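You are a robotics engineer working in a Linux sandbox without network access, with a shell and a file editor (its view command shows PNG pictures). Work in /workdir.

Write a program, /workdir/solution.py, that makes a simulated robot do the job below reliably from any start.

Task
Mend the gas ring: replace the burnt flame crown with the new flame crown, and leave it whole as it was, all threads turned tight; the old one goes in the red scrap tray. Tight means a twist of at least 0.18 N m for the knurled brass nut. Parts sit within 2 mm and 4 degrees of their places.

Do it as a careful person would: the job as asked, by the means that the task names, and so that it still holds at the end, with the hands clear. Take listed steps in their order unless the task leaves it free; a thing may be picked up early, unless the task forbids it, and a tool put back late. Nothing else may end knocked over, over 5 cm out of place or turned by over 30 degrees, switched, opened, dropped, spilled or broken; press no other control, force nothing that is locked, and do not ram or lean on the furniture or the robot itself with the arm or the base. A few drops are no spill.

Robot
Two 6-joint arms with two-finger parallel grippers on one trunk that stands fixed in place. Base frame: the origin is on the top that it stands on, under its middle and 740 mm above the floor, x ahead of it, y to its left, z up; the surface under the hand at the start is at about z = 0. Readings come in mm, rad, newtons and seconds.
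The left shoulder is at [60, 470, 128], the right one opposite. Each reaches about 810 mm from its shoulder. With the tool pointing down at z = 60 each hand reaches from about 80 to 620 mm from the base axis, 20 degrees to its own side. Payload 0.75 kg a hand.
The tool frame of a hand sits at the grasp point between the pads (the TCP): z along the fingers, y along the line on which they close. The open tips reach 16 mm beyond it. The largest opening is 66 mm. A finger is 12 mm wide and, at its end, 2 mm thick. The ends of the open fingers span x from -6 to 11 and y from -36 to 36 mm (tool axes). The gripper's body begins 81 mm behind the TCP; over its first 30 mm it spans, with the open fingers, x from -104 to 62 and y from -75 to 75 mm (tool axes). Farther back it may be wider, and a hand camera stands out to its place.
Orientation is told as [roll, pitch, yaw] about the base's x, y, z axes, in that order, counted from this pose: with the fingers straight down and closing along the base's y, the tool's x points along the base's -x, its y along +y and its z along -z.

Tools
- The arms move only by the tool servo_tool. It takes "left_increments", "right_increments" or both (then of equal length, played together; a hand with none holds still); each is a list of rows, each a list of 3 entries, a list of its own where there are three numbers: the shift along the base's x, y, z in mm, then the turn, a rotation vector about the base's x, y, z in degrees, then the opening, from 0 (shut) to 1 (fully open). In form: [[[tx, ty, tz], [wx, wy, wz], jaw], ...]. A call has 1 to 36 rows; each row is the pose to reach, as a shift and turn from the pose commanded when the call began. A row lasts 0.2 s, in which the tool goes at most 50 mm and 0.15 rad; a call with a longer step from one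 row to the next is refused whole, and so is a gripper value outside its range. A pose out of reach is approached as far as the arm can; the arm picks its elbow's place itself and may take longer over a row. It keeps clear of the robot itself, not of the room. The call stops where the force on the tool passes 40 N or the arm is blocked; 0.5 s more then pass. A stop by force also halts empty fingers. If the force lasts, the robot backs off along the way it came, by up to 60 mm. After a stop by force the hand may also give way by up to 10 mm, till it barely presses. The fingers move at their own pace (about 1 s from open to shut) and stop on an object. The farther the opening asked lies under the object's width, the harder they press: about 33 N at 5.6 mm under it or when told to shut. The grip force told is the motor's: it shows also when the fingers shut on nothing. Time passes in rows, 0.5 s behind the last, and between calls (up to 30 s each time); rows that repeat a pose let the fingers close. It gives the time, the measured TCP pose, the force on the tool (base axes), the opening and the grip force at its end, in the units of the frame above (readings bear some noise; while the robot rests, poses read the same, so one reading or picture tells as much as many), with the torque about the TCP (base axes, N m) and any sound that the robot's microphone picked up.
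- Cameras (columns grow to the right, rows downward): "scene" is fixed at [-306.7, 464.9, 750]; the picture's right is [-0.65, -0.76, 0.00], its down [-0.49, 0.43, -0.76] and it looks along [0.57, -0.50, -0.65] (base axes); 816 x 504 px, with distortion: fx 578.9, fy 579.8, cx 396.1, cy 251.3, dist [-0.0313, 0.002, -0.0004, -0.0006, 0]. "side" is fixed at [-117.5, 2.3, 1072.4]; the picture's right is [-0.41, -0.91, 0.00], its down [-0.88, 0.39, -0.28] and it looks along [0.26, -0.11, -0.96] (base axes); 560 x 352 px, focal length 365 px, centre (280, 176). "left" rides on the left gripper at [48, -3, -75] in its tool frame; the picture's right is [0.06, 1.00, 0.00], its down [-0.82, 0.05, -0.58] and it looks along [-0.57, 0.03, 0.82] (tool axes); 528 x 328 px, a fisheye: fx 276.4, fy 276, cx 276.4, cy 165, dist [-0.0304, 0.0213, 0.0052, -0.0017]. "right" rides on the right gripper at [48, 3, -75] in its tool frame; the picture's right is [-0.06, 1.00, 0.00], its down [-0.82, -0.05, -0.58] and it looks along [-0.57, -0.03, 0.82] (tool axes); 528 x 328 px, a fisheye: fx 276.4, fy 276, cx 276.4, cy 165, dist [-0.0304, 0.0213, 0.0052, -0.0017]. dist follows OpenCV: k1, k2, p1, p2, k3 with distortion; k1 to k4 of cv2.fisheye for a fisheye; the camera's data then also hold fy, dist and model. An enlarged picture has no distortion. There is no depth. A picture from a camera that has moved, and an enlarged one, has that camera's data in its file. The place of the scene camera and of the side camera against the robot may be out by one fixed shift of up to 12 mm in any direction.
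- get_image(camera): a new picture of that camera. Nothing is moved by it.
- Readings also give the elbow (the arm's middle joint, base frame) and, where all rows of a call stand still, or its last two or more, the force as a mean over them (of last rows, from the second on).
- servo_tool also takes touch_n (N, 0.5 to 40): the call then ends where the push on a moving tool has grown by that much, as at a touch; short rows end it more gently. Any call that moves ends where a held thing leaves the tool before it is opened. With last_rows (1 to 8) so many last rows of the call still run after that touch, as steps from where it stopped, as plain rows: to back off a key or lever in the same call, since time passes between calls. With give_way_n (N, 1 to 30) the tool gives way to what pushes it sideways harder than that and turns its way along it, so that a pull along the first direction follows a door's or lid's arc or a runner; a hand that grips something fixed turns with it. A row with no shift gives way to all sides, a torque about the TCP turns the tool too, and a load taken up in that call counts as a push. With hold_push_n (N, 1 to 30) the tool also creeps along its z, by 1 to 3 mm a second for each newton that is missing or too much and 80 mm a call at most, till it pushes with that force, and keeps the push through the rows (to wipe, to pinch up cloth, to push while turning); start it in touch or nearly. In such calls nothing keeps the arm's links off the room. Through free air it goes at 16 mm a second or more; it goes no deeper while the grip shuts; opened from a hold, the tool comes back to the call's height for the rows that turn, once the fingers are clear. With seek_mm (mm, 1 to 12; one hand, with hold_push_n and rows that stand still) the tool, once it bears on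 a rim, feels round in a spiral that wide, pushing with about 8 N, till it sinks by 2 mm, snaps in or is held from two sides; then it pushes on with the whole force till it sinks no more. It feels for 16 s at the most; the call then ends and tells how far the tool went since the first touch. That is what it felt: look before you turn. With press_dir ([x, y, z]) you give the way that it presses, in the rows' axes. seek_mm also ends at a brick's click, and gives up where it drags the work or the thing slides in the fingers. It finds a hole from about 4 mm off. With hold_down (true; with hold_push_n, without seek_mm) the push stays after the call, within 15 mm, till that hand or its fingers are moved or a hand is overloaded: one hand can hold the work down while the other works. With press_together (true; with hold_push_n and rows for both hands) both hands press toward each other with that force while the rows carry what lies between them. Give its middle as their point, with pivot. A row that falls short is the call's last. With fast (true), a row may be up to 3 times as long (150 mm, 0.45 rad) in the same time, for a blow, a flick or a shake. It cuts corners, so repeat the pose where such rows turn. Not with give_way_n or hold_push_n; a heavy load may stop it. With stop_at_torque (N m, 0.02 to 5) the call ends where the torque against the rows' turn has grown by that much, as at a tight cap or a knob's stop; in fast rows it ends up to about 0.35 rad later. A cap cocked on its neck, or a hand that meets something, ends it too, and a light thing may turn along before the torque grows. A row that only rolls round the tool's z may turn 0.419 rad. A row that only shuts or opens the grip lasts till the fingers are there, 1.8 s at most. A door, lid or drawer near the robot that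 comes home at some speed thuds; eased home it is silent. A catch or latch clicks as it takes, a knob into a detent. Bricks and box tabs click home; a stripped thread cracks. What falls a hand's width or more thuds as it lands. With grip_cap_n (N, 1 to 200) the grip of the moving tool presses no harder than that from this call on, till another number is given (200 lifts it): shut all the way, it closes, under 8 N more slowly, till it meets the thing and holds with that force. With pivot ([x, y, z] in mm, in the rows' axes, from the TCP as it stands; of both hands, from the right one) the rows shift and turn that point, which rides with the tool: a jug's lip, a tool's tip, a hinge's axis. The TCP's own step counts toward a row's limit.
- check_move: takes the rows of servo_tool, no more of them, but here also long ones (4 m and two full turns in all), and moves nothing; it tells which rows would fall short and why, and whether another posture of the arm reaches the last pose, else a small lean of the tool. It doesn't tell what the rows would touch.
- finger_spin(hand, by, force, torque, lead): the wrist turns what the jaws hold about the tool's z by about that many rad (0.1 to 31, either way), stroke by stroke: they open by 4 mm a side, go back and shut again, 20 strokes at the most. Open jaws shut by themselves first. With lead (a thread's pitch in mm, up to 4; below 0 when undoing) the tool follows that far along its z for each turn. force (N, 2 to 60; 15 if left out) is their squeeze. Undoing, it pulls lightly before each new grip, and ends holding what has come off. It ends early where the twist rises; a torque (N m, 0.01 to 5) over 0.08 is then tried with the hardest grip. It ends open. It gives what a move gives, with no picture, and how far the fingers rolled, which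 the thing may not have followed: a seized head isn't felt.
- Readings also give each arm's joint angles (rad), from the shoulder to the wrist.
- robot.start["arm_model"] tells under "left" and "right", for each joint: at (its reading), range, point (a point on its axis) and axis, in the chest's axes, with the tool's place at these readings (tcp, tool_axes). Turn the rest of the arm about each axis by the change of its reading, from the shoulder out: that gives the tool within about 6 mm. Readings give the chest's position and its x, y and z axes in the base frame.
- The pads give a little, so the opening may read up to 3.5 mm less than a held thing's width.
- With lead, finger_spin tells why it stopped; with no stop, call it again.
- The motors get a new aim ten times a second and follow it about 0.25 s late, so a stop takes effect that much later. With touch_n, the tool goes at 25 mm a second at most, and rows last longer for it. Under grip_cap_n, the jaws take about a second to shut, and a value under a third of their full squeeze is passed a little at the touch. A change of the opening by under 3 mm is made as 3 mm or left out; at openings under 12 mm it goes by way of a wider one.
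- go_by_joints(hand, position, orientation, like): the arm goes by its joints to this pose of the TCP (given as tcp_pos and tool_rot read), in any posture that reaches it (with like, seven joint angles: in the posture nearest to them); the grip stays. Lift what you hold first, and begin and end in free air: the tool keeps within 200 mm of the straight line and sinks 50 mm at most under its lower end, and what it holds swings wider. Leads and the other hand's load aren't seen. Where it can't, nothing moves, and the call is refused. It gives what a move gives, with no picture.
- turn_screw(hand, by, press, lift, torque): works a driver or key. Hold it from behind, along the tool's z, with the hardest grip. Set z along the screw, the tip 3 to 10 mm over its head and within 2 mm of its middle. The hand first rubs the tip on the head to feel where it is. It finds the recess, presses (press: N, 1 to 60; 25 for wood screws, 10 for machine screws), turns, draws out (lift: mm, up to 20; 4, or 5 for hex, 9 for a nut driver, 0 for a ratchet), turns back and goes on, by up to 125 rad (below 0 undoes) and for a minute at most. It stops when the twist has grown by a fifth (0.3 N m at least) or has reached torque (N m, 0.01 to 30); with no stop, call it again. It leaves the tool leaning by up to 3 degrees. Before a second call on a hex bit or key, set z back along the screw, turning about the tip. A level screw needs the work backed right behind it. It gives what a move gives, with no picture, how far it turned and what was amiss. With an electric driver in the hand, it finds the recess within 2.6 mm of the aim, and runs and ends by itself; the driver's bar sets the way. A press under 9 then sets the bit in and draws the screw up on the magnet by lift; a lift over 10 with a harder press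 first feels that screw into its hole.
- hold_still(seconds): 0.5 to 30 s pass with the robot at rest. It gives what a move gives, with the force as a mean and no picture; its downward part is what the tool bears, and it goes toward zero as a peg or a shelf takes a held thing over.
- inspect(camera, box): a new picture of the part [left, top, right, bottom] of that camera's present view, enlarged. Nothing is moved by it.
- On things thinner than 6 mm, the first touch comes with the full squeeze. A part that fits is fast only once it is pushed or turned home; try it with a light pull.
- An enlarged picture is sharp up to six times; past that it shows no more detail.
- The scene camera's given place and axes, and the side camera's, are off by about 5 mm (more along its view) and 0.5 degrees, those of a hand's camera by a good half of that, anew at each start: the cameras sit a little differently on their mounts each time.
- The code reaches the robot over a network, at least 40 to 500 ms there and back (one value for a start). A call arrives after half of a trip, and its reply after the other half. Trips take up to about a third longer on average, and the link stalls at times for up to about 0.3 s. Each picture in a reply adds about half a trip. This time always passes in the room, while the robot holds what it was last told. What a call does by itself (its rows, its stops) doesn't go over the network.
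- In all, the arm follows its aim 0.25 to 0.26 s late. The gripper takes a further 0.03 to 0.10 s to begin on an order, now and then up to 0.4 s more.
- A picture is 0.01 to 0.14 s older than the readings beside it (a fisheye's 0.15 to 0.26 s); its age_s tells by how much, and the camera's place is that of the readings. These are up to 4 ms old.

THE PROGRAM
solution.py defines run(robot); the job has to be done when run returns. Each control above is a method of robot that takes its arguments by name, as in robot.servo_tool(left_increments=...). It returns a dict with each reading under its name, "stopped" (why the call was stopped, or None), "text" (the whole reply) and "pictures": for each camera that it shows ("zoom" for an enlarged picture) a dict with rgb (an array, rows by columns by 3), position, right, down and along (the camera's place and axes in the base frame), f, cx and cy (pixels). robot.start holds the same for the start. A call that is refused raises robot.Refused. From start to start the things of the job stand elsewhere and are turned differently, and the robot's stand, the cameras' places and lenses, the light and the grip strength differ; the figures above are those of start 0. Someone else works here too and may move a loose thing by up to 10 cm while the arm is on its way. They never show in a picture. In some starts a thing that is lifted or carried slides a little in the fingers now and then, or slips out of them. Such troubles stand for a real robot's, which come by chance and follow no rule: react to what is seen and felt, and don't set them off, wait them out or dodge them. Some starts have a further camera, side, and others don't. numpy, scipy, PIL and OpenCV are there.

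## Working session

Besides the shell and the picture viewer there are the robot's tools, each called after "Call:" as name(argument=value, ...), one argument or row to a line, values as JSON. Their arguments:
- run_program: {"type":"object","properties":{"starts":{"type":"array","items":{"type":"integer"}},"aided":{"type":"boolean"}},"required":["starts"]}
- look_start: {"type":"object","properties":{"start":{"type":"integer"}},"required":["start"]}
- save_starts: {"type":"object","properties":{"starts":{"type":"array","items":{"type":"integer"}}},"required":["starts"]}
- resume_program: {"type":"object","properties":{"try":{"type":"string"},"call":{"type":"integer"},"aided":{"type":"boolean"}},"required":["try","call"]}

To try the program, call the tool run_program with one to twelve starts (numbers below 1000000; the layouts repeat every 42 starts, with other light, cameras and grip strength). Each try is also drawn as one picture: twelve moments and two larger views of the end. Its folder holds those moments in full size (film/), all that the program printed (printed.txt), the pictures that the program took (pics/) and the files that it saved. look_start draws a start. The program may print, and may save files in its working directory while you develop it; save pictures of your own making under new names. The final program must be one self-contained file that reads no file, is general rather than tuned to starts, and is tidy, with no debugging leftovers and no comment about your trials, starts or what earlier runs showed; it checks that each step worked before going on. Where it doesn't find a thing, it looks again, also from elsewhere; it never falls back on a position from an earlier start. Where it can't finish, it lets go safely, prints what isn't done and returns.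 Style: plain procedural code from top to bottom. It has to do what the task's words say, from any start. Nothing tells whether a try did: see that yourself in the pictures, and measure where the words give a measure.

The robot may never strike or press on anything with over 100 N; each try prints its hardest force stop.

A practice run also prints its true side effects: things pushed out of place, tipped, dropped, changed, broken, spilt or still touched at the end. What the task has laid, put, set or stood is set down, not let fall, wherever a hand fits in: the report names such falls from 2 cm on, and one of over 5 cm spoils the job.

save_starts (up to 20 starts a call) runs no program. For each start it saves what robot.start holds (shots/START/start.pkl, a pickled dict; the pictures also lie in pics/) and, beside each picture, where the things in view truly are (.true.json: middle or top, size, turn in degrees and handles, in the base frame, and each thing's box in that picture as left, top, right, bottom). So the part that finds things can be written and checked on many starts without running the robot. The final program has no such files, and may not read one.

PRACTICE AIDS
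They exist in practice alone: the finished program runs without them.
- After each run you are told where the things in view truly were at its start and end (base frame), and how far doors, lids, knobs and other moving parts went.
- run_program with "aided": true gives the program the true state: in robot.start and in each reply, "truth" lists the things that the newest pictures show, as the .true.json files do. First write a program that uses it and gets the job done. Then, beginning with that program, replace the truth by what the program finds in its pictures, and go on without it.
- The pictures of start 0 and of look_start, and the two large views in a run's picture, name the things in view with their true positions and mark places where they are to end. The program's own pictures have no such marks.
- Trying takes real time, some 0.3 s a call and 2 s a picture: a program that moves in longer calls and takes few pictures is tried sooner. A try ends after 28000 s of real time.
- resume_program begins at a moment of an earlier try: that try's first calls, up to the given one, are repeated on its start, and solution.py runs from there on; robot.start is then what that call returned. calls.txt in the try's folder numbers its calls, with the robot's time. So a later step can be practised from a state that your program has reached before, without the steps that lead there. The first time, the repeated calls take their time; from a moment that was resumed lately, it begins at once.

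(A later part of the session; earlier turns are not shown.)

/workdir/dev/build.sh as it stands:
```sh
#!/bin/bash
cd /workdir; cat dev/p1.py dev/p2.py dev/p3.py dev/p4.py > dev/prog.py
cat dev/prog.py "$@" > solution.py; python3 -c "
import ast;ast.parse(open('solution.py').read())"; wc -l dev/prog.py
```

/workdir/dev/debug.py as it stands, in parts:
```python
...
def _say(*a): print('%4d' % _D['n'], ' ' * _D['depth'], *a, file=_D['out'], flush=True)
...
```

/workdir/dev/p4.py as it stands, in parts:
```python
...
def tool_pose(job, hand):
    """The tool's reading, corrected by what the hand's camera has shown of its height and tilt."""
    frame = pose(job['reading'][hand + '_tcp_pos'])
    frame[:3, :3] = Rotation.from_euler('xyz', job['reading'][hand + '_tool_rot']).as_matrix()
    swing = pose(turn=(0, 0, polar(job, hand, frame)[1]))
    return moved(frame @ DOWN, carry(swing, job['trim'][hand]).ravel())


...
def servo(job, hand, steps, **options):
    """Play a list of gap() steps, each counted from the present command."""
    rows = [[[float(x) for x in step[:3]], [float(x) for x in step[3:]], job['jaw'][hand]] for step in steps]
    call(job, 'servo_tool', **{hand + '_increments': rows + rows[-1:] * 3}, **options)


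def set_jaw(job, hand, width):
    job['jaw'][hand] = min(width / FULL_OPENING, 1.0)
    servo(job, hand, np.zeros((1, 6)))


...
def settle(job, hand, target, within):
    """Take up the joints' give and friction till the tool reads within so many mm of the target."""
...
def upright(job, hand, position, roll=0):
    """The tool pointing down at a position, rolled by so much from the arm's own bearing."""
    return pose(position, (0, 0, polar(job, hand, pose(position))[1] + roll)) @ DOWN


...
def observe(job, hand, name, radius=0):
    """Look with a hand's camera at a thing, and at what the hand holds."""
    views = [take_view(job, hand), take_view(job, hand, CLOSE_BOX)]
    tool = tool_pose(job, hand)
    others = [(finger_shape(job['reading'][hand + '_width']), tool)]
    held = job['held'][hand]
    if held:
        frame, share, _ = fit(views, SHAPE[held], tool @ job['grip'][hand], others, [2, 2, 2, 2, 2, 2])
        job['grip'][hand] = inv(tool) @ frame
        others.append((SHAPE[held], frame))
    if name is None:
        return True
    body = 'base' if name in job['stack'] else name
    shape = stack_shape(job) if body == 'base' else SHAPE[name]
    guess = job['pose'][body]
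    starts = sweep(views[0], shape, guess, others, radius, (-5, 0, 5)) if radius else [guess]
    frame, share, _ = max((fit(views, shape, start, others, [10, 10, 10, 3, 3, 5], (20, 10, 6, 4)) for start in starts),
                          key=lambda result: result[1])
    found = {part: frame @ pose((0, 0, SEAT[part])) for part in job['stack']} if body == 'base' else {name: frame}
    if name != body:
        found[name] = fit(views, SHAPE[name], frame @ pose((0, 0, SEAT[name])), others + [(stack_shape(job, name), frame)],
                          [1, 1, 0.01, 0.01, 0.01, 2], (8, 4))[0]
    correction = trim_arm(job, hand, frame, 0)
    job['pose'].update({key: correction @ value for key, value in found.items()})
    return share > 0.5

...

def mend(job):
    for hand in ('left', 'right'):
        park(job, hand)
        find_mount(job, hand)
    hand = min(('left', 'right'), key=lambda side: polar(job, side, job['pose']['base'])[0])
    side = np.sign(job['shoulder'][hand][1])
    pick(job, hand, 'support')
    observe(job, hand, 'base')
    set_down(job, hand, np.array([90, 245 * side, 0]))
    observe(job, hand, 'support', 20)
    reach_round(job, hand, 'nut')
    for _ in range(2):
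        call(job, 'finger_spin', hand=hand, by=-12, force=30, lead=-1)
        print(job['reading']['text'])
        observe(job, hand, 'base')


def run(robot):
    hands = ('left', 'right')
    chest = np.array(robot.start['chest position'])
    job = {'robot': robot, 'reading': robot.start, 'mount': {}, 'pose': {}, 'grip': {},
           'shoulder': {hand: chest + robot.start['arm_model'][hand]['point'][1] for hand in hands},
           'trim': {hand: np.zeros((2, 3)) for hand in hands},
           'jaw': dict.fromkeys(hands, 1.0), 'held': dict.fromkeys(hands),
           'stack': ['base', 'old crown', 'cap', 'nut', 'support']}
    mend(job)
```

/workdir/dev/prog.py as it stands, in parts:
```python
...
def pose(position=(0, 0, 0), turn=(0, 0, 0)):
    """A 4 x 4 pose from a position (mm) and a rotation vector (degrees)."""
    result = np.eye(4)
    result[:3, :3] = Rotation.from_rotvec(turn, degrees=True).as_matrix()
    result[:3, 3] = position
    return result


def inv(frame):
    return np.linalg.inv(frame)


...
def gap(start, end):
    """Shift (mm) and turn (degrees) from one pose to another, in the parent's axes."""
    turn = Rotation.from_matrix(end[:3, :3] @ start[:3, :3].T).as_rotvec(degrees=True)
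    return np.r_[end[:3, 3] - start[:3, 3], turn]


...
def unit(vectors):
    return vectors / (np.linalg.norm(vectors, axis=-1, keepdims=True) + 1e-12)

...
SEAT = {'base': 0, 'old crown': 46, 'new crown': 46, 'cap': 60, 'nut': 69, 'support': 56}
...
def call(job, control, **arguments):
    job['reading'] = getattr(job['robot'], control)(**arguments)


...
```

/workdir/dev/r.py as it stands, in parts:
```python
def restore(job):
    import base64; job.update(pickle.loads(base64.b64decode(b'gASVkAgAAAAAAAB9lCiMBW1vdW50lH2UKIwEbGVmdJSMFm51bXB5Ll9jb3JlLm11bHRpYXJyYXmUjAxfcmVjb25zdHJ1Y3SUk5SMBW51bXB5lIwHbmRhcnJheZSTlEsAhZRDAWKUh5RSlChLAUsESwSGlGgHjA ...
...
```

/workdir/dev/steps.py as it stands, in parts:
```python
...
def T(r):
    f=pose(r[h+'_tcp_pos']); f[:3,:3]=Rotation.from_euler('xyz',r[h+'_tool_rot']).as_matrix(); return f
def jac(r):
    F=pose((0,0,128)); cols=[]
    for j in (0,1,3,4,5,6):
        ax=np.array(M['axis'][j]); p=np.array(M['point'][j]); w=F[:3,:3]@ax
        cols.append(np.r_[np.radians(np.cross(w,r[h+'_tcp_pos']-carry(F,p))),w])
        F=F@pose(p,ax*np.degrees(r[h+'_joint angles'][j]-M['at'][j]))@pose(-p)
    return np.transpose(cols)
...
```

```bash
cd /workdir; cut -c1-190 runs/013*/trace.txt | tail -n +8
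```

```text
   1  up [291.5 -31.9 122. ] [61.2 32.1 63.5  2.2 88.2 -1.1] [ 0.  -0.2 -2.3] 129.4
   2  roll  120 [291.3 -32.9 135. ] [ 62.2  34.2  57.5  -0.2  94.9 119.6] [-3.2 -6.3 -1.4] 132.0
   3  roll -120 [288.2 -27.3 126.9] [61.8 32.  62.7  2.3 88.4 -0.7] [3.4 7.2 0.8] 134.5
   4  roll  120 [291.5 -32.6 136.9] [ 62.2  34.1  57.3  -0.3  95.  119.7] [-3.  -6.5 -1.6] 137.1
   5  roll -120 [287.5 -27.9 127.4] [61.9 31.9 62.8  2.1 88.5 -0.3] [3.6 7.1 0.7] 139.7
   6  roll  120 [290.9 -31.1 135.6] [ 62.3  34.4  57.1   0.   94.9 119.6] [-3.4 -6.9 -1.8] 142.2
   7  roll -120 [289.8 -27.  127.1] [61.7 32.3 62.1  2.1 88.7 -0.7] [3.5 6.9 0.5] 144.8
   8  roll  120 [292.2 -31.2 135.2] [ 62.2  34.7  56.7  -0.1  95.4 119.8] [-2.8 -6.  -1.5] 147.3
   9  roll -120 [289.5 -27.5 127.4] [61.8 32.2 62.2  2.  88.7 -0.6] [2.9 5.9 0.4] 149.8
  10  roll  120 [291.4 -32.5 135.3] [ 62.2  34.2  57.5  -0.2  94.8 119.6] [-2.7 -5.5 -1.2] 152.4
  11  roll -120 [289.  -28.5 128.1] [61.7 31.9 62.6  2.1 88.7 -0.6] [3.6 6.9 0.8] 154.9
  12  roll   20 [291.2 -30.7 128. ] [61.7 31.9 62.7  1.4 88.8 19. ] [ 2.3  4.1 -0.3] 156.5
  13  roll  -20 [288.7 -28.2 128.4] [61.7 31.9 62.7  2.3 88.5 -0.5] [3.  5.9 0.4] 158.1
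  14  roll   20 [291.1 -30.  128.5] [61.7 31.8 62.7  1.4 88.6 19.2] [2.2 4.3 0.1] 159.6
  15  roll  -20 [288.8 -28.3 128.6] [61.7 31.8 62.7  2.3 88.4 -0.8] [2.4 5.  0.6] 161.1
  16  roll   20 [290.4 -30.9 128.9] [61.7 31.8 62.8  1.6 88.9 18.9] [ 0.9  1.7 -0.7] 162.7
  17  roll  -20 [288.5 -29.6 129. ] [61.7 31.8 62.7  2.1 88.9 -0.7] [-0.2  0.5 -1.1] 164.2
  18  roll   20 [291.  -31.5 129.5] [61.7 31.7 62.7  1.4 89.  19.3] [-0.2 -0.5 -1. ] 165.8
  19  roll  -20 [288.9 -28.  129.6] [61.7 31.7 62.7  2.3 88.4 -0.7] [1.5 3.8 0.6] 167.3
  20  roll   15 [289.9 -30.9 129.6] [61.7 31.7 62.7  1.7 89.1 14. ] [-0.7 -1.8 -1.1] 168.7
  21  roll   15 [291.7 -32.1 129.9] [61.7 31.7 62.7  1.1 89.1 29.3] [-0.2 -1.3 -1.3] 170.0
  22  roll   15 [292.2 -32.1 132.9] [62.  31.7 62.1  0.3 89.6 44.6] [-2.  -4.5 -1.8] 171.4
  23  roll   15 [292.5 -32.9 135.6] [62.  31.7 61.6  0.1 90.4 59.8] [-2.9 -6.2 -1.6] 172.7
  24  roll   15 [291.2 -32.4 136. ] [62.3 32.3 60.4 -0.3 91.7 74.8] [-2.6 -5.9 -1.3] 174.1
  25  roll   15 [291.1 -32.9 135.7] [62.3 32.8 59.8 -0.4 92.6 90. ] [-2.3 -5.1 -1.2] 175.4
  26  roll   15 [291.3 -31.8 136.2] [ 62.3  33.8  58.   -0.4  94.2 104.9] [-2.9 -6.2 -1.5] 176.8
  27  roll   15 [290.3 -32.  135.9] [ 62.3  34.2  57.4  -0.1  95.  119.6] [-3.2 -6.5 -1.8] 178.1
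  28  roll -120 [288.7 -27.3 126.7] [61.8 32.  62.6  2.2 88.3 -0.5] [3.1 5.9 0.2] 180.7
  28  row 1 steps farther than a row can; nothing moved
  29  STOPPED finger_spin the jaws are shut, and hold nothing
  29  SPIN {'hand': 'right', 'by': -3, 'force': 30} ['time_s: 183.1', 'fingers rolled: 0.0', 'strokes: 0', 'stopped: the jaws are shut, and hold nothing']
  29  [288.6 -27.8 127.1] [61.8 32.  62.6  2.2 88.5 -0.6]
  30  STOPPED finger_spin the jaws are shut, and hold nothing
  30  SPIN {'hand': 'right', 'by': -3, 'force': 30} ['time_s: 185.1', 'fingers rolled: 0.0', 'strokes: 0', 'stopped: the jaws are shut, and hold nothing']
  30  [288.8 -28.1 127.7] [61.8 32.  62.7  2.2 88.5 -0.6]
  31  STOPPED finger_spin the jaws are shut, and hold nothing
  31  SPIN {'hand': 'right', 'by': -3, 'force': 30} ['time_s: 187.2', 'fingers rolled: 0.0', 'strokes: 0', 'stopped: the jaws are shut, and hold nothing']
  31  [289.  -28.2 128. ] [61.7 31.9 62.7  2.2 88.5 -0.6]
```

```bash
cd /workdir; python3 - <<'E'
s=open('dev/p4.py').read()
s=s.replace("""def mend(job):""","""def roll_wrist(job, hand, angle, rise=0, **options):
    \"\"\"Turn the last joint alone; a positive angle is clockwise from above.\"\"\"
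    axis = unit(tool_pose(job, hand)[:3, 2] + job['skew'])
    servo(job, hand, np.linspace(0, np.r_[0, 0, rise, axis * angle], int(abs(angle) / 22) + 2)[1:], **options)


def wrist_angle(job, hand):
    return np.degrees(job['reading'][hand + '_joint angles'][6]) * (1 if hand == 'right' else -1)


def true_roll(job, hand, angle):
    \"\"\"Roll in free air and learn from the wobble how far the sagging tool's axis is off the commanded one.\"\"\"
    before = tool_pose(job, hand)
    roll_wrist(job, hand, angle)
    turn = (tool_pose(job, hand) @ inv(before))[:3, :3] - np.eye(3)
    job['skew'] = job['skew'] + np.linalg.pinv(turn, 0.1) @ turn @ before[:3, 2]


def mend(job):""")
s=s.replace("'mount': {},","'mount': {}, 'skew': np.zeros(3),")
s=s.replace("[1, 1, 0.01, 0.01, 0.01, 2], (8, 4))[0]","[1, 1, 3 if name == 'nut' else 0.01, 0.01, 0.01, 2], (12, 6, 4))[0]")
s=s.replace("frame @ pose((0, 0, SEAT[name])), others + [(stack","frame @ pose((0, 0, SEAT[name])), others + [(stack")
open('dev/p4.py','w').write(s)
E
cat > dev/s.py <<'E'
def script(job):
    restore(job); h='right'; job['jaw'][h]=39.5/66; job['skew']=np.zeros(3)
    def show(t):
        r=job['reading']; _say(t,np.array(r[h+'_tcp_pos']),np.degrees(r[h+'_joint angles'])[[0,1,3,4,5,6]].round(1),np.array(r.get(h+'_mean force',r[h+'_wrist_force'])).round(1),r[h+'_moment'][2],r[h+'_width'],r['time_s'])
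    servo(job,h,[[0,0,20,0,0,0],[0,0,30,0,0,0]]); show('up')
    for a in (-150,150,150): true_roll(job,h,a); show('true'); _say(np.degrees(job['skew']))
    c=job['pose']['nut'][:3,3].copy()
    settle(job,h,upright(job,h,c+[0,0,36],-150),0.8)
    for k in range(13):
        settle(job,h,upright(job,h,c+[0,0,19],-150),0.8); show('at')
        set_jaw(job,h,0)
        roll_wrist(job,h,-300,1); show('turned')
        set_jaw(job,h,38); show('open')
        roll_wrist(job,h,300); show('back')
        observe(job,h,'nut'); c=job['pose']['nut'][:3,3].copy(); SEAT['nut']=c[2]
E
dev/build.sh dev/debug.py dev/r.py dev/s.py
```

```text
617 dev/prog.py
```

Call:
resume_program(
  try="011_start0",
  call=154,
  aided=true,
)

```text
start 0: the program ran to its end; ended at 416 s after 178 calls; force stops 0; side effects: none; picture: runs/014_start0/film.png
truly, at the start (base frame, mm): cast iron gas ring middle [268.0, -57.0, 41.0], turned -117.0 degrees; new flame crown middle [196.0, 329.0, 7.0], turned 173.0 degrees; enamel burner cap middle [287.0, -21.0, 65.0], turned -117.0 degrees; pan support middle [287.0, -21.0, 75.0], turned -117.0 degrees; knurled brass nut middle [287.0, -21.0, 76.0], turned -117.0 degrees; burnt flame crown middle [287.0, -21.0, 53.0], turned -117.0 degrees; scrap top [304.0, -487.0, 4.0], turned -72.0 degrees; leaflet middle [534.0, -191.0, 133.0], turned -88.0 degrees; red scrap tray middle [304.0, -487.0, 13.0], turned -72.0 degrees
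truly, at the end (base frame, mm): cast iron gas ring middle [268.0, -58.0, 41.0], turned -117.0 degrees; new flame crown middle [196.0, 329.0, 7.0], turned 173.0 degrees; enamel burner cap middle [286.0, -22.0, 65.0], turned -131.0 degrees; pan support middle [79.0, -233.0, 19.0], turned -101.0 degrees; knurled brass nut middle [286.0, -22.0, 81.0], turned -168.0 degrees; burnt flame crown middle [287.0, -21.0, 53.0], turned -117.0 degrees; scrap top [304.0, -487.0, 4.0], turned -72.0 degrees; short mould end middle [360.0, 482.0, 35.0], turned 0.0 degrees; leaflet middle [534.0, -191.0, 133.0], turned -88.0 degrees; short mould end middle [360.0, 538.0, 35.0], turned 0.0 degrees; draining block middle [360.0, 510.0, 10.0], turned -90.0 degrees
calls 178 cpu 4
```

```bash
cd /workdir; cut -c1-150 runs/014*/trace.txt | tail -n +8 | grep -v "observe\|trim\|jaw\|fit stack\|open \| at \[... *\..*\] \["
```

```text
   1  up [291.5 -31.9 111.6] [61.2 32.4 65.   2.2 86.4 -1.2] [ 0.1 -0.2 -2.4] 0.05 39.0 129.4
   2  true [292.2 -30.5 118.5] [  63.1   32.3   63.8   -2.3   87.3 -148.7] [2.6 5.2 0.6] -0.06 39.0 132.0
   2  [-2.36  0.37 -0.09]
   3  true [291.5 -30.2 116.8] [63.1 31.8 64.9 -2.2 86.1  0.8] [2.9 5.2 0.1] 0.02 39.0 134.6
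   3  [-2.55  0.1  -0.1 ]
   4  true [290.6 -31.8 117.6] [ 63.1  31.8  64.9  -2.2  86.6 150.9] [ 0.7  0.7 -1.2] 0.07 39.0 137.1
   4  [-2.39  0.25 -0.09]
  14  settle [292.3 -31.1 105. ] 0.8 calls 10 left [ 0.32  0.35  0.62  0.05 -0.29 -0.08] F [ 0.1  2.6 -0.9]
  27  settle [292.3 -31.1  88. ] 0.8 calls 13 left [-0.58 -0.05 -0.28 -0.2  -0.19  0.25] F [ 1.7  3.5 -1.2]
  29     TRUE ring ([269.0, -57.0], [0.0, 81.0], -117.0, 0)
  29     TRUE cap ([287.0, -21.0], [60.0, 69.0], -116.0, 0)
  29     TRUE nut ([287.0, -21.0], [70.0, 83.0], -169.0, 0)
  29     TRUE old crown ([287.0, -21.0], [46.0, 60.0], -116.0, 0)
  29  turned [292.1 -31.2  88.7] [  61.3   33.4   67.8    2.    82.5 -150.6] [0.5 3.4 0.3] -0.06 24.1 173.7
  31  back [294.3 -30.5  91.3] [ 61.2  33.2  67.6   1.9  82.4 148.7] [-0.4 -0.6 -1.4] 0.06 38.2 179.2
  33     fit nut q 0.68 n 137 at [292.07 -32.21  70.29] yaw -112.5 moved [ 0.11  0.35  1.44 -0.    0.   -0.24]
  41  settle [292.  -32.1  89.4] 0.8 calls 8 left [-0.29 -0.24  0.11 -0.28  0.09 -0.01] F [1.9 4.7 1.1]
  43     TRUE ring ([268.0, -58.0], [0.0, 81.0], -117.0, 0)
  43     TRUE nut ([287.0, -22.0], [71.0, 84.0], 132.0, 0)
  43  turned [291.1 -32.2  89.7] [  61.1   32.3   69.3    2.7   81.1 -151.2] [-0.7 -1.3 -2.1] -0.04 24.1 196.0
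  45  back [288.9 -32.9  88.8] [ 61.3  32.3  69.6   2.5  81.2 148.5] [-0.1 -1.  -1.5] 0.05 38.2 201.5
  47     fit nut q 0.67 n 148 at [291.17 -32.02  71.4 ] yaw -112.2 moved [-0.01  0.3   0.74 -0.    0.   -0.09]
  51  settle [291.2 -32.   90.2] 0.8 calls 4 left [-0.42 -0.45 -0.03  0.04  0.06  0.21] F [-0.8 -1.6  0.7]
  53     TRUE nut ([287.0, -22.0], [72.0, 85.0], 72.0, 0)
  53  turned [292.6 -31.8  90.2] [  60.6   31.8   70.1    3.6   79.9 -151.3] [-0.2  0.8 -1.6] -0.07 24.3 213.0
  55     TRUE cap ([286.0, -22.0], [60.0, 69.0], -131.0, 0)
  55     TRUE old crown ([287.0, -21.0], [46.0, 60.0], -117.0, 0)
  55  back [291.5 -34.5  88.7] [ 60.9  31.6  70.8   2.7  79.9 148.3] [-2.8 -5.5 -1. ] 0.03 38.4 218.5
  57     fit nut q 0.66 n 146 at [291.53 -32.2   72.08] yaw -112.8 moved [ 0.35  0.68  0.77 -0.    0.   -0.55]
  58  settle [291.4 -32.3  90.9] 0.8 calls 1 left [ 0.12  0.42  0.15 -0.04 -0.05  0.27] F [-2.  -6.5 -0.2]
  59     TRUE nut ([287.0, -22.0], [71.0, 85.0], 72.0, 0)
  60     TRUE nut ([287.0, -22.0], [72.0, 85.0], 11.0, 0)
  60  turned [291.2 -32.2  91.1] [  61.2   32.2   69.2    2.3   81.3 -150.5] [-2.3 -5.   0.1] -0.07 24.1 225.8
  62  back [292.9 -31.7  90.1] [ 61.3  32.2  69.4   1.9  80.7 148.7] [ 0.  -0.9 -0.2] 0.02 38.2 231.3
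  64     fit nut q 0.65 n 142 at [291.76 -32.53  72.49] yaw -112.3 moved [ 0.3   0.76  0.89 -0.    0.   -0.09]
  65  settle [291.8 -32.5  91.8] 0.8 calls 1 left [ 0.31  0.3   0.99 -0.01  0.01  0.17] F [-1.5 -3.3 -0.6]
  67     TRUE nut ([287.0, -22.0], [73.0, 86.0], -49.0, 0)
  67  turned [290.8 -32.4  91.1] [  61.1   32.2   69.4    2.7   81.1 -150.6] [-1.3 -2.8 -0.2] -0.04 24.1 238.5
  69  back [290.7 -34.2  88.9] [ 61.2  32.1  69.8   2.4  81.  148.8] [-1.2 -2.7 -1.1] 0.04 38.2 244.0
  71     fit nut q 0.67 n 147 at [291.32 -32.16  73.94] yaw -112.3 moved [ 0.31  0.76  0.88 -0.    0.   -0.2 ]
  88  settle [291.3 -32.2  92.7] 0.8 calls 17 left [ 0.22 -0.38 -1.21 -0.    0.02  0.18] F [3.2 4.9 0.5]
  90     TRUE nut ([287.0, -22.0], [74.0, 87.0], -109.0, 0)
  90  turned [291.6 -32.1  94.1] [  61.3   31.9   69.2    2.1   81.3 -150.7] [4.2 5.  0.6] -0.07 24.1 273.1
  92  back [287.3 -34.4  91.6] [ 61.6  31.7  70.    2.2  81.3 148.5] [ 0.2 -0.  -1.2] 0.04 38.2 278.6
  94     fit nut q 0.66 n 145 at [291.28 -31.98  74.52] yaw -112.3 moved [ 0.25  0.74  0.78 -0.    0.   -0.09]
 106  settle [291.3 -32.   93.5] 0.8 calls 12 left [-0.18 -0.17 -1.3  -0.15  0.24 -0.05] F [3.8 5.6 0. ]
 108     TRUE nut ([287.0, -22.0], [75.0, 88.0], -169.0, 0)
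 108  turned [291.5 -32.1  95. ] [  61.3   31.8   69.2    2.2   81.3 -150.9] [ 3.8  5.6 -2.7] -0.1 24.1 300.6
 110  back [288.5 -34.6  95.5] [ 61.4  31.7  69.4   2.3  82.1 148.3] [ 0.   0.4 -1.1] 0.03 38.2 306.1
 112     fit nut q 0.67 n 146 at [291.12 -32.18  75.36] yaw -112.3 moved [ 0.27  0.71  0.82 -0.    0.   -0.11]
 117  settle [291.1 -32.2  94.3] 0.8 calls 5 left [-0.07 -0.21  1.46  0.33 -0.02 -0.02] F [-0.8 -2.3 -1. ]
 119     TRUE nut ([286.0, -22.0], [77.0, 90.0], 131.0, 1)
 119  turned [291.1 -32.4  94.7] [  61.1   32.1   68.8    2.5   81.8 -151.7] [-1.5 -1.9 -1.1] -0.05 24.1 319.0
 120     TRUE nut ([286.0, -22.0], [75.0, 88.0], 131.0, 0)
 121  back [292.4 -33.   93.3] [ 61.1  32.1  69.1   2.2  81.4 147.8] [-0.4 -0.8 -0.4] 0.08 38.2 324.5
 123     fit nut q 0.64 n 143 at [291.04 -32.65  75.43] yaw -112.4 moved [ 0.1   0.34  0.25 -0.    0.   -0.27]
 127  settle [291.  -32.6  94.6] 0.8 calls 4 left [ 0.6   0.23 -0.22  0.24 -0.01 -0.19] F [-0.7 -2.6  0.2]
 128     TRUE nut ([286.0, -22.0], [75.0, 88.0], 132.0, 0)
 129     TRUE nut ([286.0, -22.0], [75.0, 89.0], 71.0, 2)
 129  turned [291.2 -32.5  94.7] [  60.9   31.7   69.4    3.2   81.3 -151.6] [-0.4 -2.4 -1. ] -0.05 24.1 335.8
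 130     TRUE nut ([286.0, -22.0], [75.0, 88.0], 72.0, 0)
 131  back [289.3 -34.7  87.1] [ 61.1  32.   70.4   2.9  80.7 148.2] [-0.7 -2.2 -1.1] 0.05 38.2 341.3
 133     fit nut q 0.66 n 152 at [291.09 -32.52  75.31] yaw -112.5 moved [ 0.04  0.04 -0.11 -0.    0.   -0.26]
 141  settle [291.1 -32.5  94.5] 0.8 calls 8 left [-0.21 -0.1   0.82 -0.02 -0.14 -0.1 ] F [-1.3 -1.2 -0.4]
 142     TRUE nut ([287.0, -22.0], [75.0, 88.0], 72.0, 0)
 143     TRUE nut ([287.0, -22.0], [77.0, 90.0], 12.0, 1)
 143  turned [291.2 -32.8  95.6] [  61.    32.2   68.5    2.8   82.3 -151.4] [-3.1 -4.5 -1. ] -0.07 24.1 358.0
 144     TRUE nut ([286.0, -22.0], [75.0, 88.0], 13.0, 0)
 145  back [295.9 -35.7  90.1] [ 60.7  32.3  69.3   2.1  81.3 148.5] [-1.7 -3.5 -1.6] 0.05 38.2 363.5
 147     fit nut q 0.62 n 132 at [291.05 -32.91  75.51] yaw -112.4 moved [ 0.16  0.25  0.12 -0.    0.   -0.19]
 148  settle [291.1 -32.9  94.6] 0.8 calls 1 left [ 0.29  0.29 -1.35 -0.02 -0.11 -0.12] F [-1.5 -3.5 -1.4]
 150     TRUE nut ([286.0, -21.0], [78.0, 91.0], -48.0, 0)
 150  turned [290.3 -32.   98.6] [  61.3   32.2   67.8    2.4   83.1 -150.9] [-2.9 -4.9 -1.5] -0.06 24.3 371.0
 151     TRUE nut ([286.0, -21.0], [75.0, 88.0], -49.0, 0)
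 152  back [291.6 -32.9  95.1] [ 61.3  32.   68.9   1.9  81.8 148.6] [-0.9 -2.3 -0.7] 0.08 38.4 376.5
 154     fit nut q 0.65 n 141 at [291.45 -32.03  75.72] yaw -112.5 moved [ 0.43  1.06 -0.11 -0.    0.   -0.28]
 163  settle [291.4 -32.2  94.5] 0.8 calls 9 left [-0.55  0.25  0.88  0.16  0.17  0.18] F [-2.1 -1.6 -1.7]
 164     TRUE nut ([287.0, -22.0], [75.0, 88.0], -50.0, 0)
 165     TRUE nut ([287.0, -21.0], [79.0, 92.0], -110.0, 0)
 165  turned [291.6 -31.6  97.6] [  61.4   32.4   67.7    1.8   82.9 -150.5] [-3.3 -3.8 -0.7] -0.08 24.3 394.6
 166     TRUE nut ([286.0, -22.0], [75.0, 88.0], -108.0, 0)
 167  back [294.8 -31.8  94.8] [ 61.3  32.3  68.3   1.4  81.8 149.2] [-0.3 -1.1 -0.5] 0.03 38.4 400.1
 169     fit nut q 0.66 n 138 at [291.42 -33.03  75.16] yaw -112.4 moved [ 0.2   0.49  0.07 -0.    0.   -0.21]
 172  settle [291.5 -32.9  94.5] 0.8 calls 3 left [-0.44  0.07 -1.14 -0.01 -0.07  0.24] F [ 0.9  2.  -0.1]
 174     TRUE nut ([286.0, -22.0], [77.0, 90.0], -168.0, 1)
 174  turned [289.7 -33.2  97. ] [  61.2   31.8   68.9    2.5   82.2 -151.2] [-0.9 -1.9 -0.1] -0.07 24.3 410.2
 175     TRUE nut ([286.0, -22.0], [75.0, 88.0], -168.0, 0)
 176  back [289.8 -36.4  91.8] [ 61.3  31.4  70.5   2.1  81.  148.5] [-1.  -2.2 -0.9] 0.06 38.4 415.7
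 178     fit nut q 0.65 n 149 at [291.05 -32.43  75.79] yaw -112.2 moved [ 0.17  0.26  0.07 -0.    0.   -0.08]
```

```bash
cd /workdir; python3 dev/steps.py runs/014_start0 right 124 152;  python3 dev/steps.py runs/014_start0 right 72 88 j;
```

```text
124 1.7 4 cmd [ -1.4   0.4   0.9  -0.5   0.0  -0.9] mov [  0.0  -1.3   1.9  -0.6   0.1  -1.7] F [ -2.2  -5.0  -1.1] 38.2
125 1.4 4 cmd [ -1.4   1.7  -1.0   0.0  -0.1   0.8] mov [ -1.4   2.0   0.6   0.1  -0.2   0.5] F [ -2.5  -4.0   0.0] 38.2
126 1.3 4 cmd [ -0.0  -0.3  -1.6  -0.1   0.1   0.4] mov [  0.7   1.6   0.0   0.5  -0.3   0.5] F [  1.0   1.3   0.8] 38.2
127 1.4 4 cmd [ -0.7  -1.9  -1.6  -0.6   0.4  -0.2] mov [ -1.3  -2.1  -1.4  -0.8   0.4   0.0] F [ -0.7  -2.6   0.2] 38.2
128 1.5 4 cmd [  0.0   0.0   0.0   0.0   0.0   0.0] mov [  1.0   0.4   0.0   0.3  -0.0  -0.1] F [  0.4   0.4   3.8] 24.1
129 4.0 17 cmd [  0.0   0.0   1.0  12.3  -1.6 299.7] mov [ -0.2  -0.1   0.3  -2.7  -0.5 -60.3] F [ -0.3  -2.1  -0.9] 24.1
130 1.5 4 cmd [  0.0   0.0   0.0   0.0   0.0   0.0] mov [ -2.0  -1.7  -0.4  -0.6   0.7   0.1] F [ -2.3  -5.4   0.1] 38.2
131 4.0 17 cmd [  0.0   0.0   0.0 -20.0   4.7 -299.3] mov [  0.1  -0.5  -7.2   4.3   0.7  60.1] F [ -1.4  -2.6  -1.5] 38.2
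134 1.8 4 cmd [  1.8   2.2   6.8  -0.5  -0.8  -0.1] mov [  2.5   1.4   9.5  -0.3  -0.8   0.0] F [ -1.8  -4.3  -1.1] 38.2
135 1.3 4 cmd [ -0.7   0.8  -2.7  -0.2   0.0  -0.1] mov [  0.3   1.0   0.1   0.2  -0.1   0.0] F [ -1.0  -1.6   0.2] 38.2
136 1.4 4 cmd [ -1.0  -0.2  -2.8  -0.4   0.1  -0.1] mov [ -2.1   0.7  -0.9  -0.2  -0.0   0.1] F [ -1.1  -3.5   0.1] 38.2
137 1.3 4 cmd [  1.1  -0.9  -1.9  -0.3   0.1  -0.2] mov [  0.4  -0.1  -1.2  -0.2  -0.1  -0.5] F [ -0.4  -3.1   0.4] 38.2
138 1.4 4 cmd [  0.7  -0.8  -0.7  -0.1   0.2   0.4] mov [ -0.5   0.2  -1.7  -0.0   0.1   0.4] F [ -2.1  -3.5  -1.2] 38.2
139 1.3 4 cmd [  1.2  -1.0   1.0  -0.0   0.1  -0.0] mov [  0.0   0.0  -0.1   0.0   0.0   0.1] F [  1.2   0.1  -0.6] 38.2
140 1.4 4 cmd [  1.2  -1.0   1.1  -0.0   0.1  -0.1] mov [ -0.8  -1.4   0.5  -0.4   0.4   0.1] F [ -2.6  -3.4  -1.7] 38.2
141 1.3 4 cmd [  2.0   0.4   0.6   0.4  -0.4  -0.2] mov [  2.2   0.5  -0.2   0.4  -0.2  -0.1] F [ -1.3  -1.2  -0.4] 38.2
142 1.6 4 cmd [  0.0   0.0   0.0   0.0   0.0   0.0] mov [  0.5  -0.4   0.1  -0.1  -0.1   0.0] F [ -2.0  -2.8  -0.1] 24.1
143 3.9 17 cmd [  0.0   0.0   1.0  12.9  -1.1 299.7] mov [ -0.6   0.0   2.4  -3.2  -1.1 -60.3] F [ -3.5  -4.7  -1.2] 24.1
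144 1.6 4 cmd [  0.0   0.0   0.0   0.0   0.0   0.0] mov [  1.0  -0.1  -0.3  -0.1  -0.2   0.1] F [ -2.4  -4.7  -1.0] 38.2
145 3.9 17 cmd [  0.0   0.0   0.0 -15.4   3.8 -299.6] mov [  3.7  -2.8  -5.2   3.5   1.1  59.6] F [ -1.3  -3.4  -2.0] 38.2
148 1.8 4 cmd [ -4.8   2.8   3.8  -0.2   0.1   0.4] mov [ -5.1   2.5   5.2  -0.2   0.2   0.5] F [ -1.5  -3.5  -1.4] 38.2
149 1.7 4 cmd [  0.0   0.0   0.0   0.0   0.0   0.0] mov [  0.2   0.4   0.2   0.1  -0.1   0.0] F [  0.4  -0.8   0.4] 24.3
150 4.0 17 cmd [  0.0   0.0   1.0  12.5  -2.1 299.7] mov [ -0.7   0.8   3.1  -3.6  -1.4 -60.3] F [ -2.0  -5.3  -2.2] 24.3
151 1.5 4 cmd [  0.0   0.0   0.0   0.0   0.0   0.0] mov [  0.7   1.3   0.0   0.4  -0.2   0.1] F [ -1.1  -0.5   0.3] 38.4
152 4.0 17 cmd [  0.0   0.0   0.0 -13.4   4.8 -299.7] mov [  0.6  -2.2  -3.5   3.1   0.9  60.4] F [ -0.4  -3.0  -1.0] 38.4
72 1.8 cmd [  1.4   2.0 -10.3  -2.4   6.9  -0.2] mov [  0.3  -0.3  -7.8  -3.1   5.5   2.1]
73 1.3 cmd [  1.2   2.3  -2.5   0.7   1.4  -2.4] mov [  0.7   0.7  -6.5   0.2   5.3  -0.3]
74 1.4 cmd [  0.5   1.6   4.0   0.5  -3.9  -2.0] mov [  1.2   0.1   0.5   0.0  -4.0   0.5]
75 1.3 cmd [ -0.7   1.5   3.4   0.5   0.1  -2.4] mov [  0.3   1.9   0.3   1.7  -1.7  -3.5]
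76 1.4 cmd [ -1.1  -0.4   3.2  -1.1   1.7   1.1] mov [ -0.0   1.0   2.5  -0.4   1.6  -0.4]
77 1.3 cmd [ -1.1  -1.5   0.7  -0.6   0.1   1.3] mov [ -0.2   0.3  -0.1   0.4   1.4  -0.2]
78 1.4 cmd [ -0.9  -1.8   0.8  -1.0  -1.3   1.4] mov [ -0.4  -0.8   1.1   0.3   2.6  -0.3]
79 1.3 cmd [ -0.5  -0.9  -0.3  -1.3  -3.9   1.7] mov [  0.6   0.6  -0.8  -4.0  -6.4   2.7]
80 1.4 cmd [ -1.1  -1.6   0.5   2.7   2.5  -1.0] mov [ -0.4   0.1   0.4   2.2   1.5  -0.1]
81 1.3 cmd [ -0.7  -1.6   0.1   0.5   1.1  -0.8] mov [ -0.2   0.0  -0.0   0.4   1.5  -0.2]
82 1.4 cmd [ -0.4  -1.7   0.1   0.1  -0.5  -0.6] mov [  0.2  -1.2   3.4  -0.3  -3.8   0.7]
83 1.3 cmd [ -0.6  -0.5  -3.3   0.4   3.3  -1.2] mov [ -0.2   0.5  -0.9  -0.2   3.0  -0.0]
84 1.4 cmd [ -0.4  -0.9  -2.4   0.6   0.4  -1.3] mov [ -2.5   0.5  -1.4   4.7   4.0  -3.7]
85 1.3 cmd [  2.1  -1.5  -0.9  -4.1  -3.7   2.5] mov [  0.2  -0.7  -3.7  -5.8  -1.6  -0.1]
86 1.4 cmd [  1.8  -0.8   3.0   1.9  -2.3   2.5] mov [ -0.2  -0.4   0.3   0.3  -4.7   3.6]
87 1.3 cmd [  2.1  -0.4   2.6   1.4   2.5  -0.8] mov [  0.4  -0.6   0.8   1.1   2.5  -0.3]
88 1.4 cmd [  1.7   0.3   1.7   0.3   0.1  -0.6] mov [  2.2   0.2  -0.5   0.2   2.3   1.7]
```

```bash
cd /workdir; cat > dev/s.py <<'E'
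def script(job):
    restore(job); h='right'; job['jaw'][h]=39.5/66; job['skew']=np.zeros(3)
    servo(job,h,[[0,0,20,0,0,0],[0,0,40,0,0,0]])
    for step in ([0,0,0,0,0,0],[0,0,.3,0,0,0],[0,0,0,0,0,.2],[0,0,1,0,0,0],[0,0,2.5,0,0,0],[0,0,0,0,0,2]):
        for k in range(12): servo(job,h,[np.array(step)*(-1)**k])
    for k in range(12): call(job,'hold_still',seconds=1.3)
    for k in range(12): call(job,'servo_tool',right_increments=[[[0,0,1.*(-1)**k],[0,0,0],job['jaw'][h]]]); call(job,'hold_still',seconds=.6)
    for k in range(12): servo(job,h,np.linspace(0,[0,0,2.5*(-1)**k,0,0,0],9)[1:])
E
dev/build.sh dev/debug.py dev/r.py dev/s.py
```

```text
617 dev/prog.py
```

Call:
resume_program(
  try="011_start0",
  call=154,
)

```text
start 0: the program ran to its end; ended at 305 s after 121 calls; force stops 0; side effects: none; picture: runs/015_start0/film.png
truly, at the start (base frame, mm): cast iron gas ring middle [268.0, -57.0, 41.0], turned -117.0 degrees; new flame crown middle [196.0, 329.0, 7.0], turned 173.0 degrees; enamel burner cap middle [287.0, -21.0, 65.0], turned -117.0 degrees; pan support middle [287.0, -21.0, 75.0], turned -117.0 degrees; knurled brass nut middle [287.0, -21.0, 76.0], turned -117.0 degrees; burnt flame crown middle [287.0, -21.0, 53.0], turned -117.0 degrees; scrap top [304.0, -487.0, 4.0], turned -72.0 degrees; leaflet middle [534.0, -191.0, 133.0], turned -88.0 degrees; red scrap tray middle [304.0, -487.0, 13.0], turned -72.0 degrees
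truly, at the end (base frame, mm): cast iron gas ring middle [268.0, -57.0, 41.0], turned -117.0 degrees; new flame crown middle [196.0, 329.0, 7.0], turned 173.0 degrees; enamel burner cap middle [287.0, -21.0, 65.0], turned -117.0 degrees; pan support middle [79.0, -233.0, 19.0], turned -101.0 degrees; knurled brass nut middle [287.0, -21.0, 76.0], turned -117.0 degrees; burnt flame crown middle [287.0, -21.0, 53.0], turned -117.0 degrees; scrap top [304.0, -487.0, 4.0], turned -72.0 degrees; short mould end middle [360.0, 482.0, 35.0], turned 0.0 degrees; leaflet middle [534.0, -191.0, 133.0], turned -88.0 degrees; short mould end middle [360.0, 538.0, 35.0], turned 0.0 degrees; draining block middle [360.0, 510.0, 10.0], turned -90.0 degrees
calls 121 cpu 0
```

```bash
cd /workdir; cat > dev/t.py <<'E'
import sys; sys.argv=['', 'runs/015_start0','right','999','999']
exec(open('dev/steps.py').read())
C=[e for e in L if e[0]=='call']; r0=C[0][4]; J=jac(r0); cum=np.zeros(6); R=[]
for e in C[1:]:
    rows=e[3].get(h+'_increments'); cum=cum+(np.r_[rows[-1][0],rows[-1][1]] if rows else 0)
    R.append(np.r_[10*np.linalg.solve(J,gap(T(r0),T(e[4]))-cum)[3:],e[4].get(h+'_mean force',e[4][h+'_wrist_force'])[1:]])
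R=np.array(R); R=np.r_[R[:84],R[85:108:2],R[108:]]
for k,n in enumerate('zero z.3 yaw.2 z1 z2.5 yaw2 hold z1+hold z2.5slow'.split()):
    B=R[12*k:12*k+12]; print('%9s'%n,'sd',B.std(0),'wrist',B[:,1])
E
python3 dev/t.py
```

```text
     zero sd [  0.0   0.5   0.2   0.4   0.4] wrist [ -0.4  -1.0   0.4  -0.4  -0.5   0.5  -0.5   0.4  -0.6  -0.1   0.9  -0.2]
      z.3 sd [  0.0   1.2   0.3   1.2   0.5] wrist [  1.7   2.9   1.7   2.9   3.7   3.2   4.7   4.3   4.8   5.8   4.7   4.2]
    yaw.2 sd [  0.1   0.8   1.1   0.8   0.4] wrist [  3.6   4.0   4.0   2.8   2.8   2.8   2.6   2.7   3.2   3.5   3.5   0.9]
       z1 sd [  0.0   1.6   0.3   1.2   0.4] wrist [  0.7   2.4   2.6   4.3   2.1   3.8   5.2   5.9   4.8   5.4   3.8   5.5]
     z2.5 sd [  0.1   1.5   0.5   2.1   0.9] wrist [  3.1   4.5   3.9   5.4   0.9   5.6   1.2   3.7   3.3   2.8   1.1   3.5]
     yaw2 sd [  1.2   2.2   3.5   2.3   0.8] wrist [  1.4  -2.9  -1.3   2.1   3.4   2.1   4.2   3.3   3.1   0.0  -2.1   0.3]
     hold sd [  0.5   0.8   0.3   0.3   0.2] wrist [  0.2  -0.2  -0.1  -0.1  -0.2  -0.3  -0.3  -0.4  -0.1  -1.9  -1.9  -1.9]
  z1+hold sd [  0.2   1.1   0.7   1.1   0.5] wrist [ -1.8   0.1  -1.6   0.3  -3.1  -1.3  -2.9  -1.0  -1.4   0.6  -1.1  -1.3]
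 z2.5slow sd [  0.2   1.6   0.4   1.9   0.9] wrist [ -2.4   2.3  -1.7  -0.6  -0.1  -0.1  -1.3  -1.3  -4.2   0.2  -2.5  -0.9]
```

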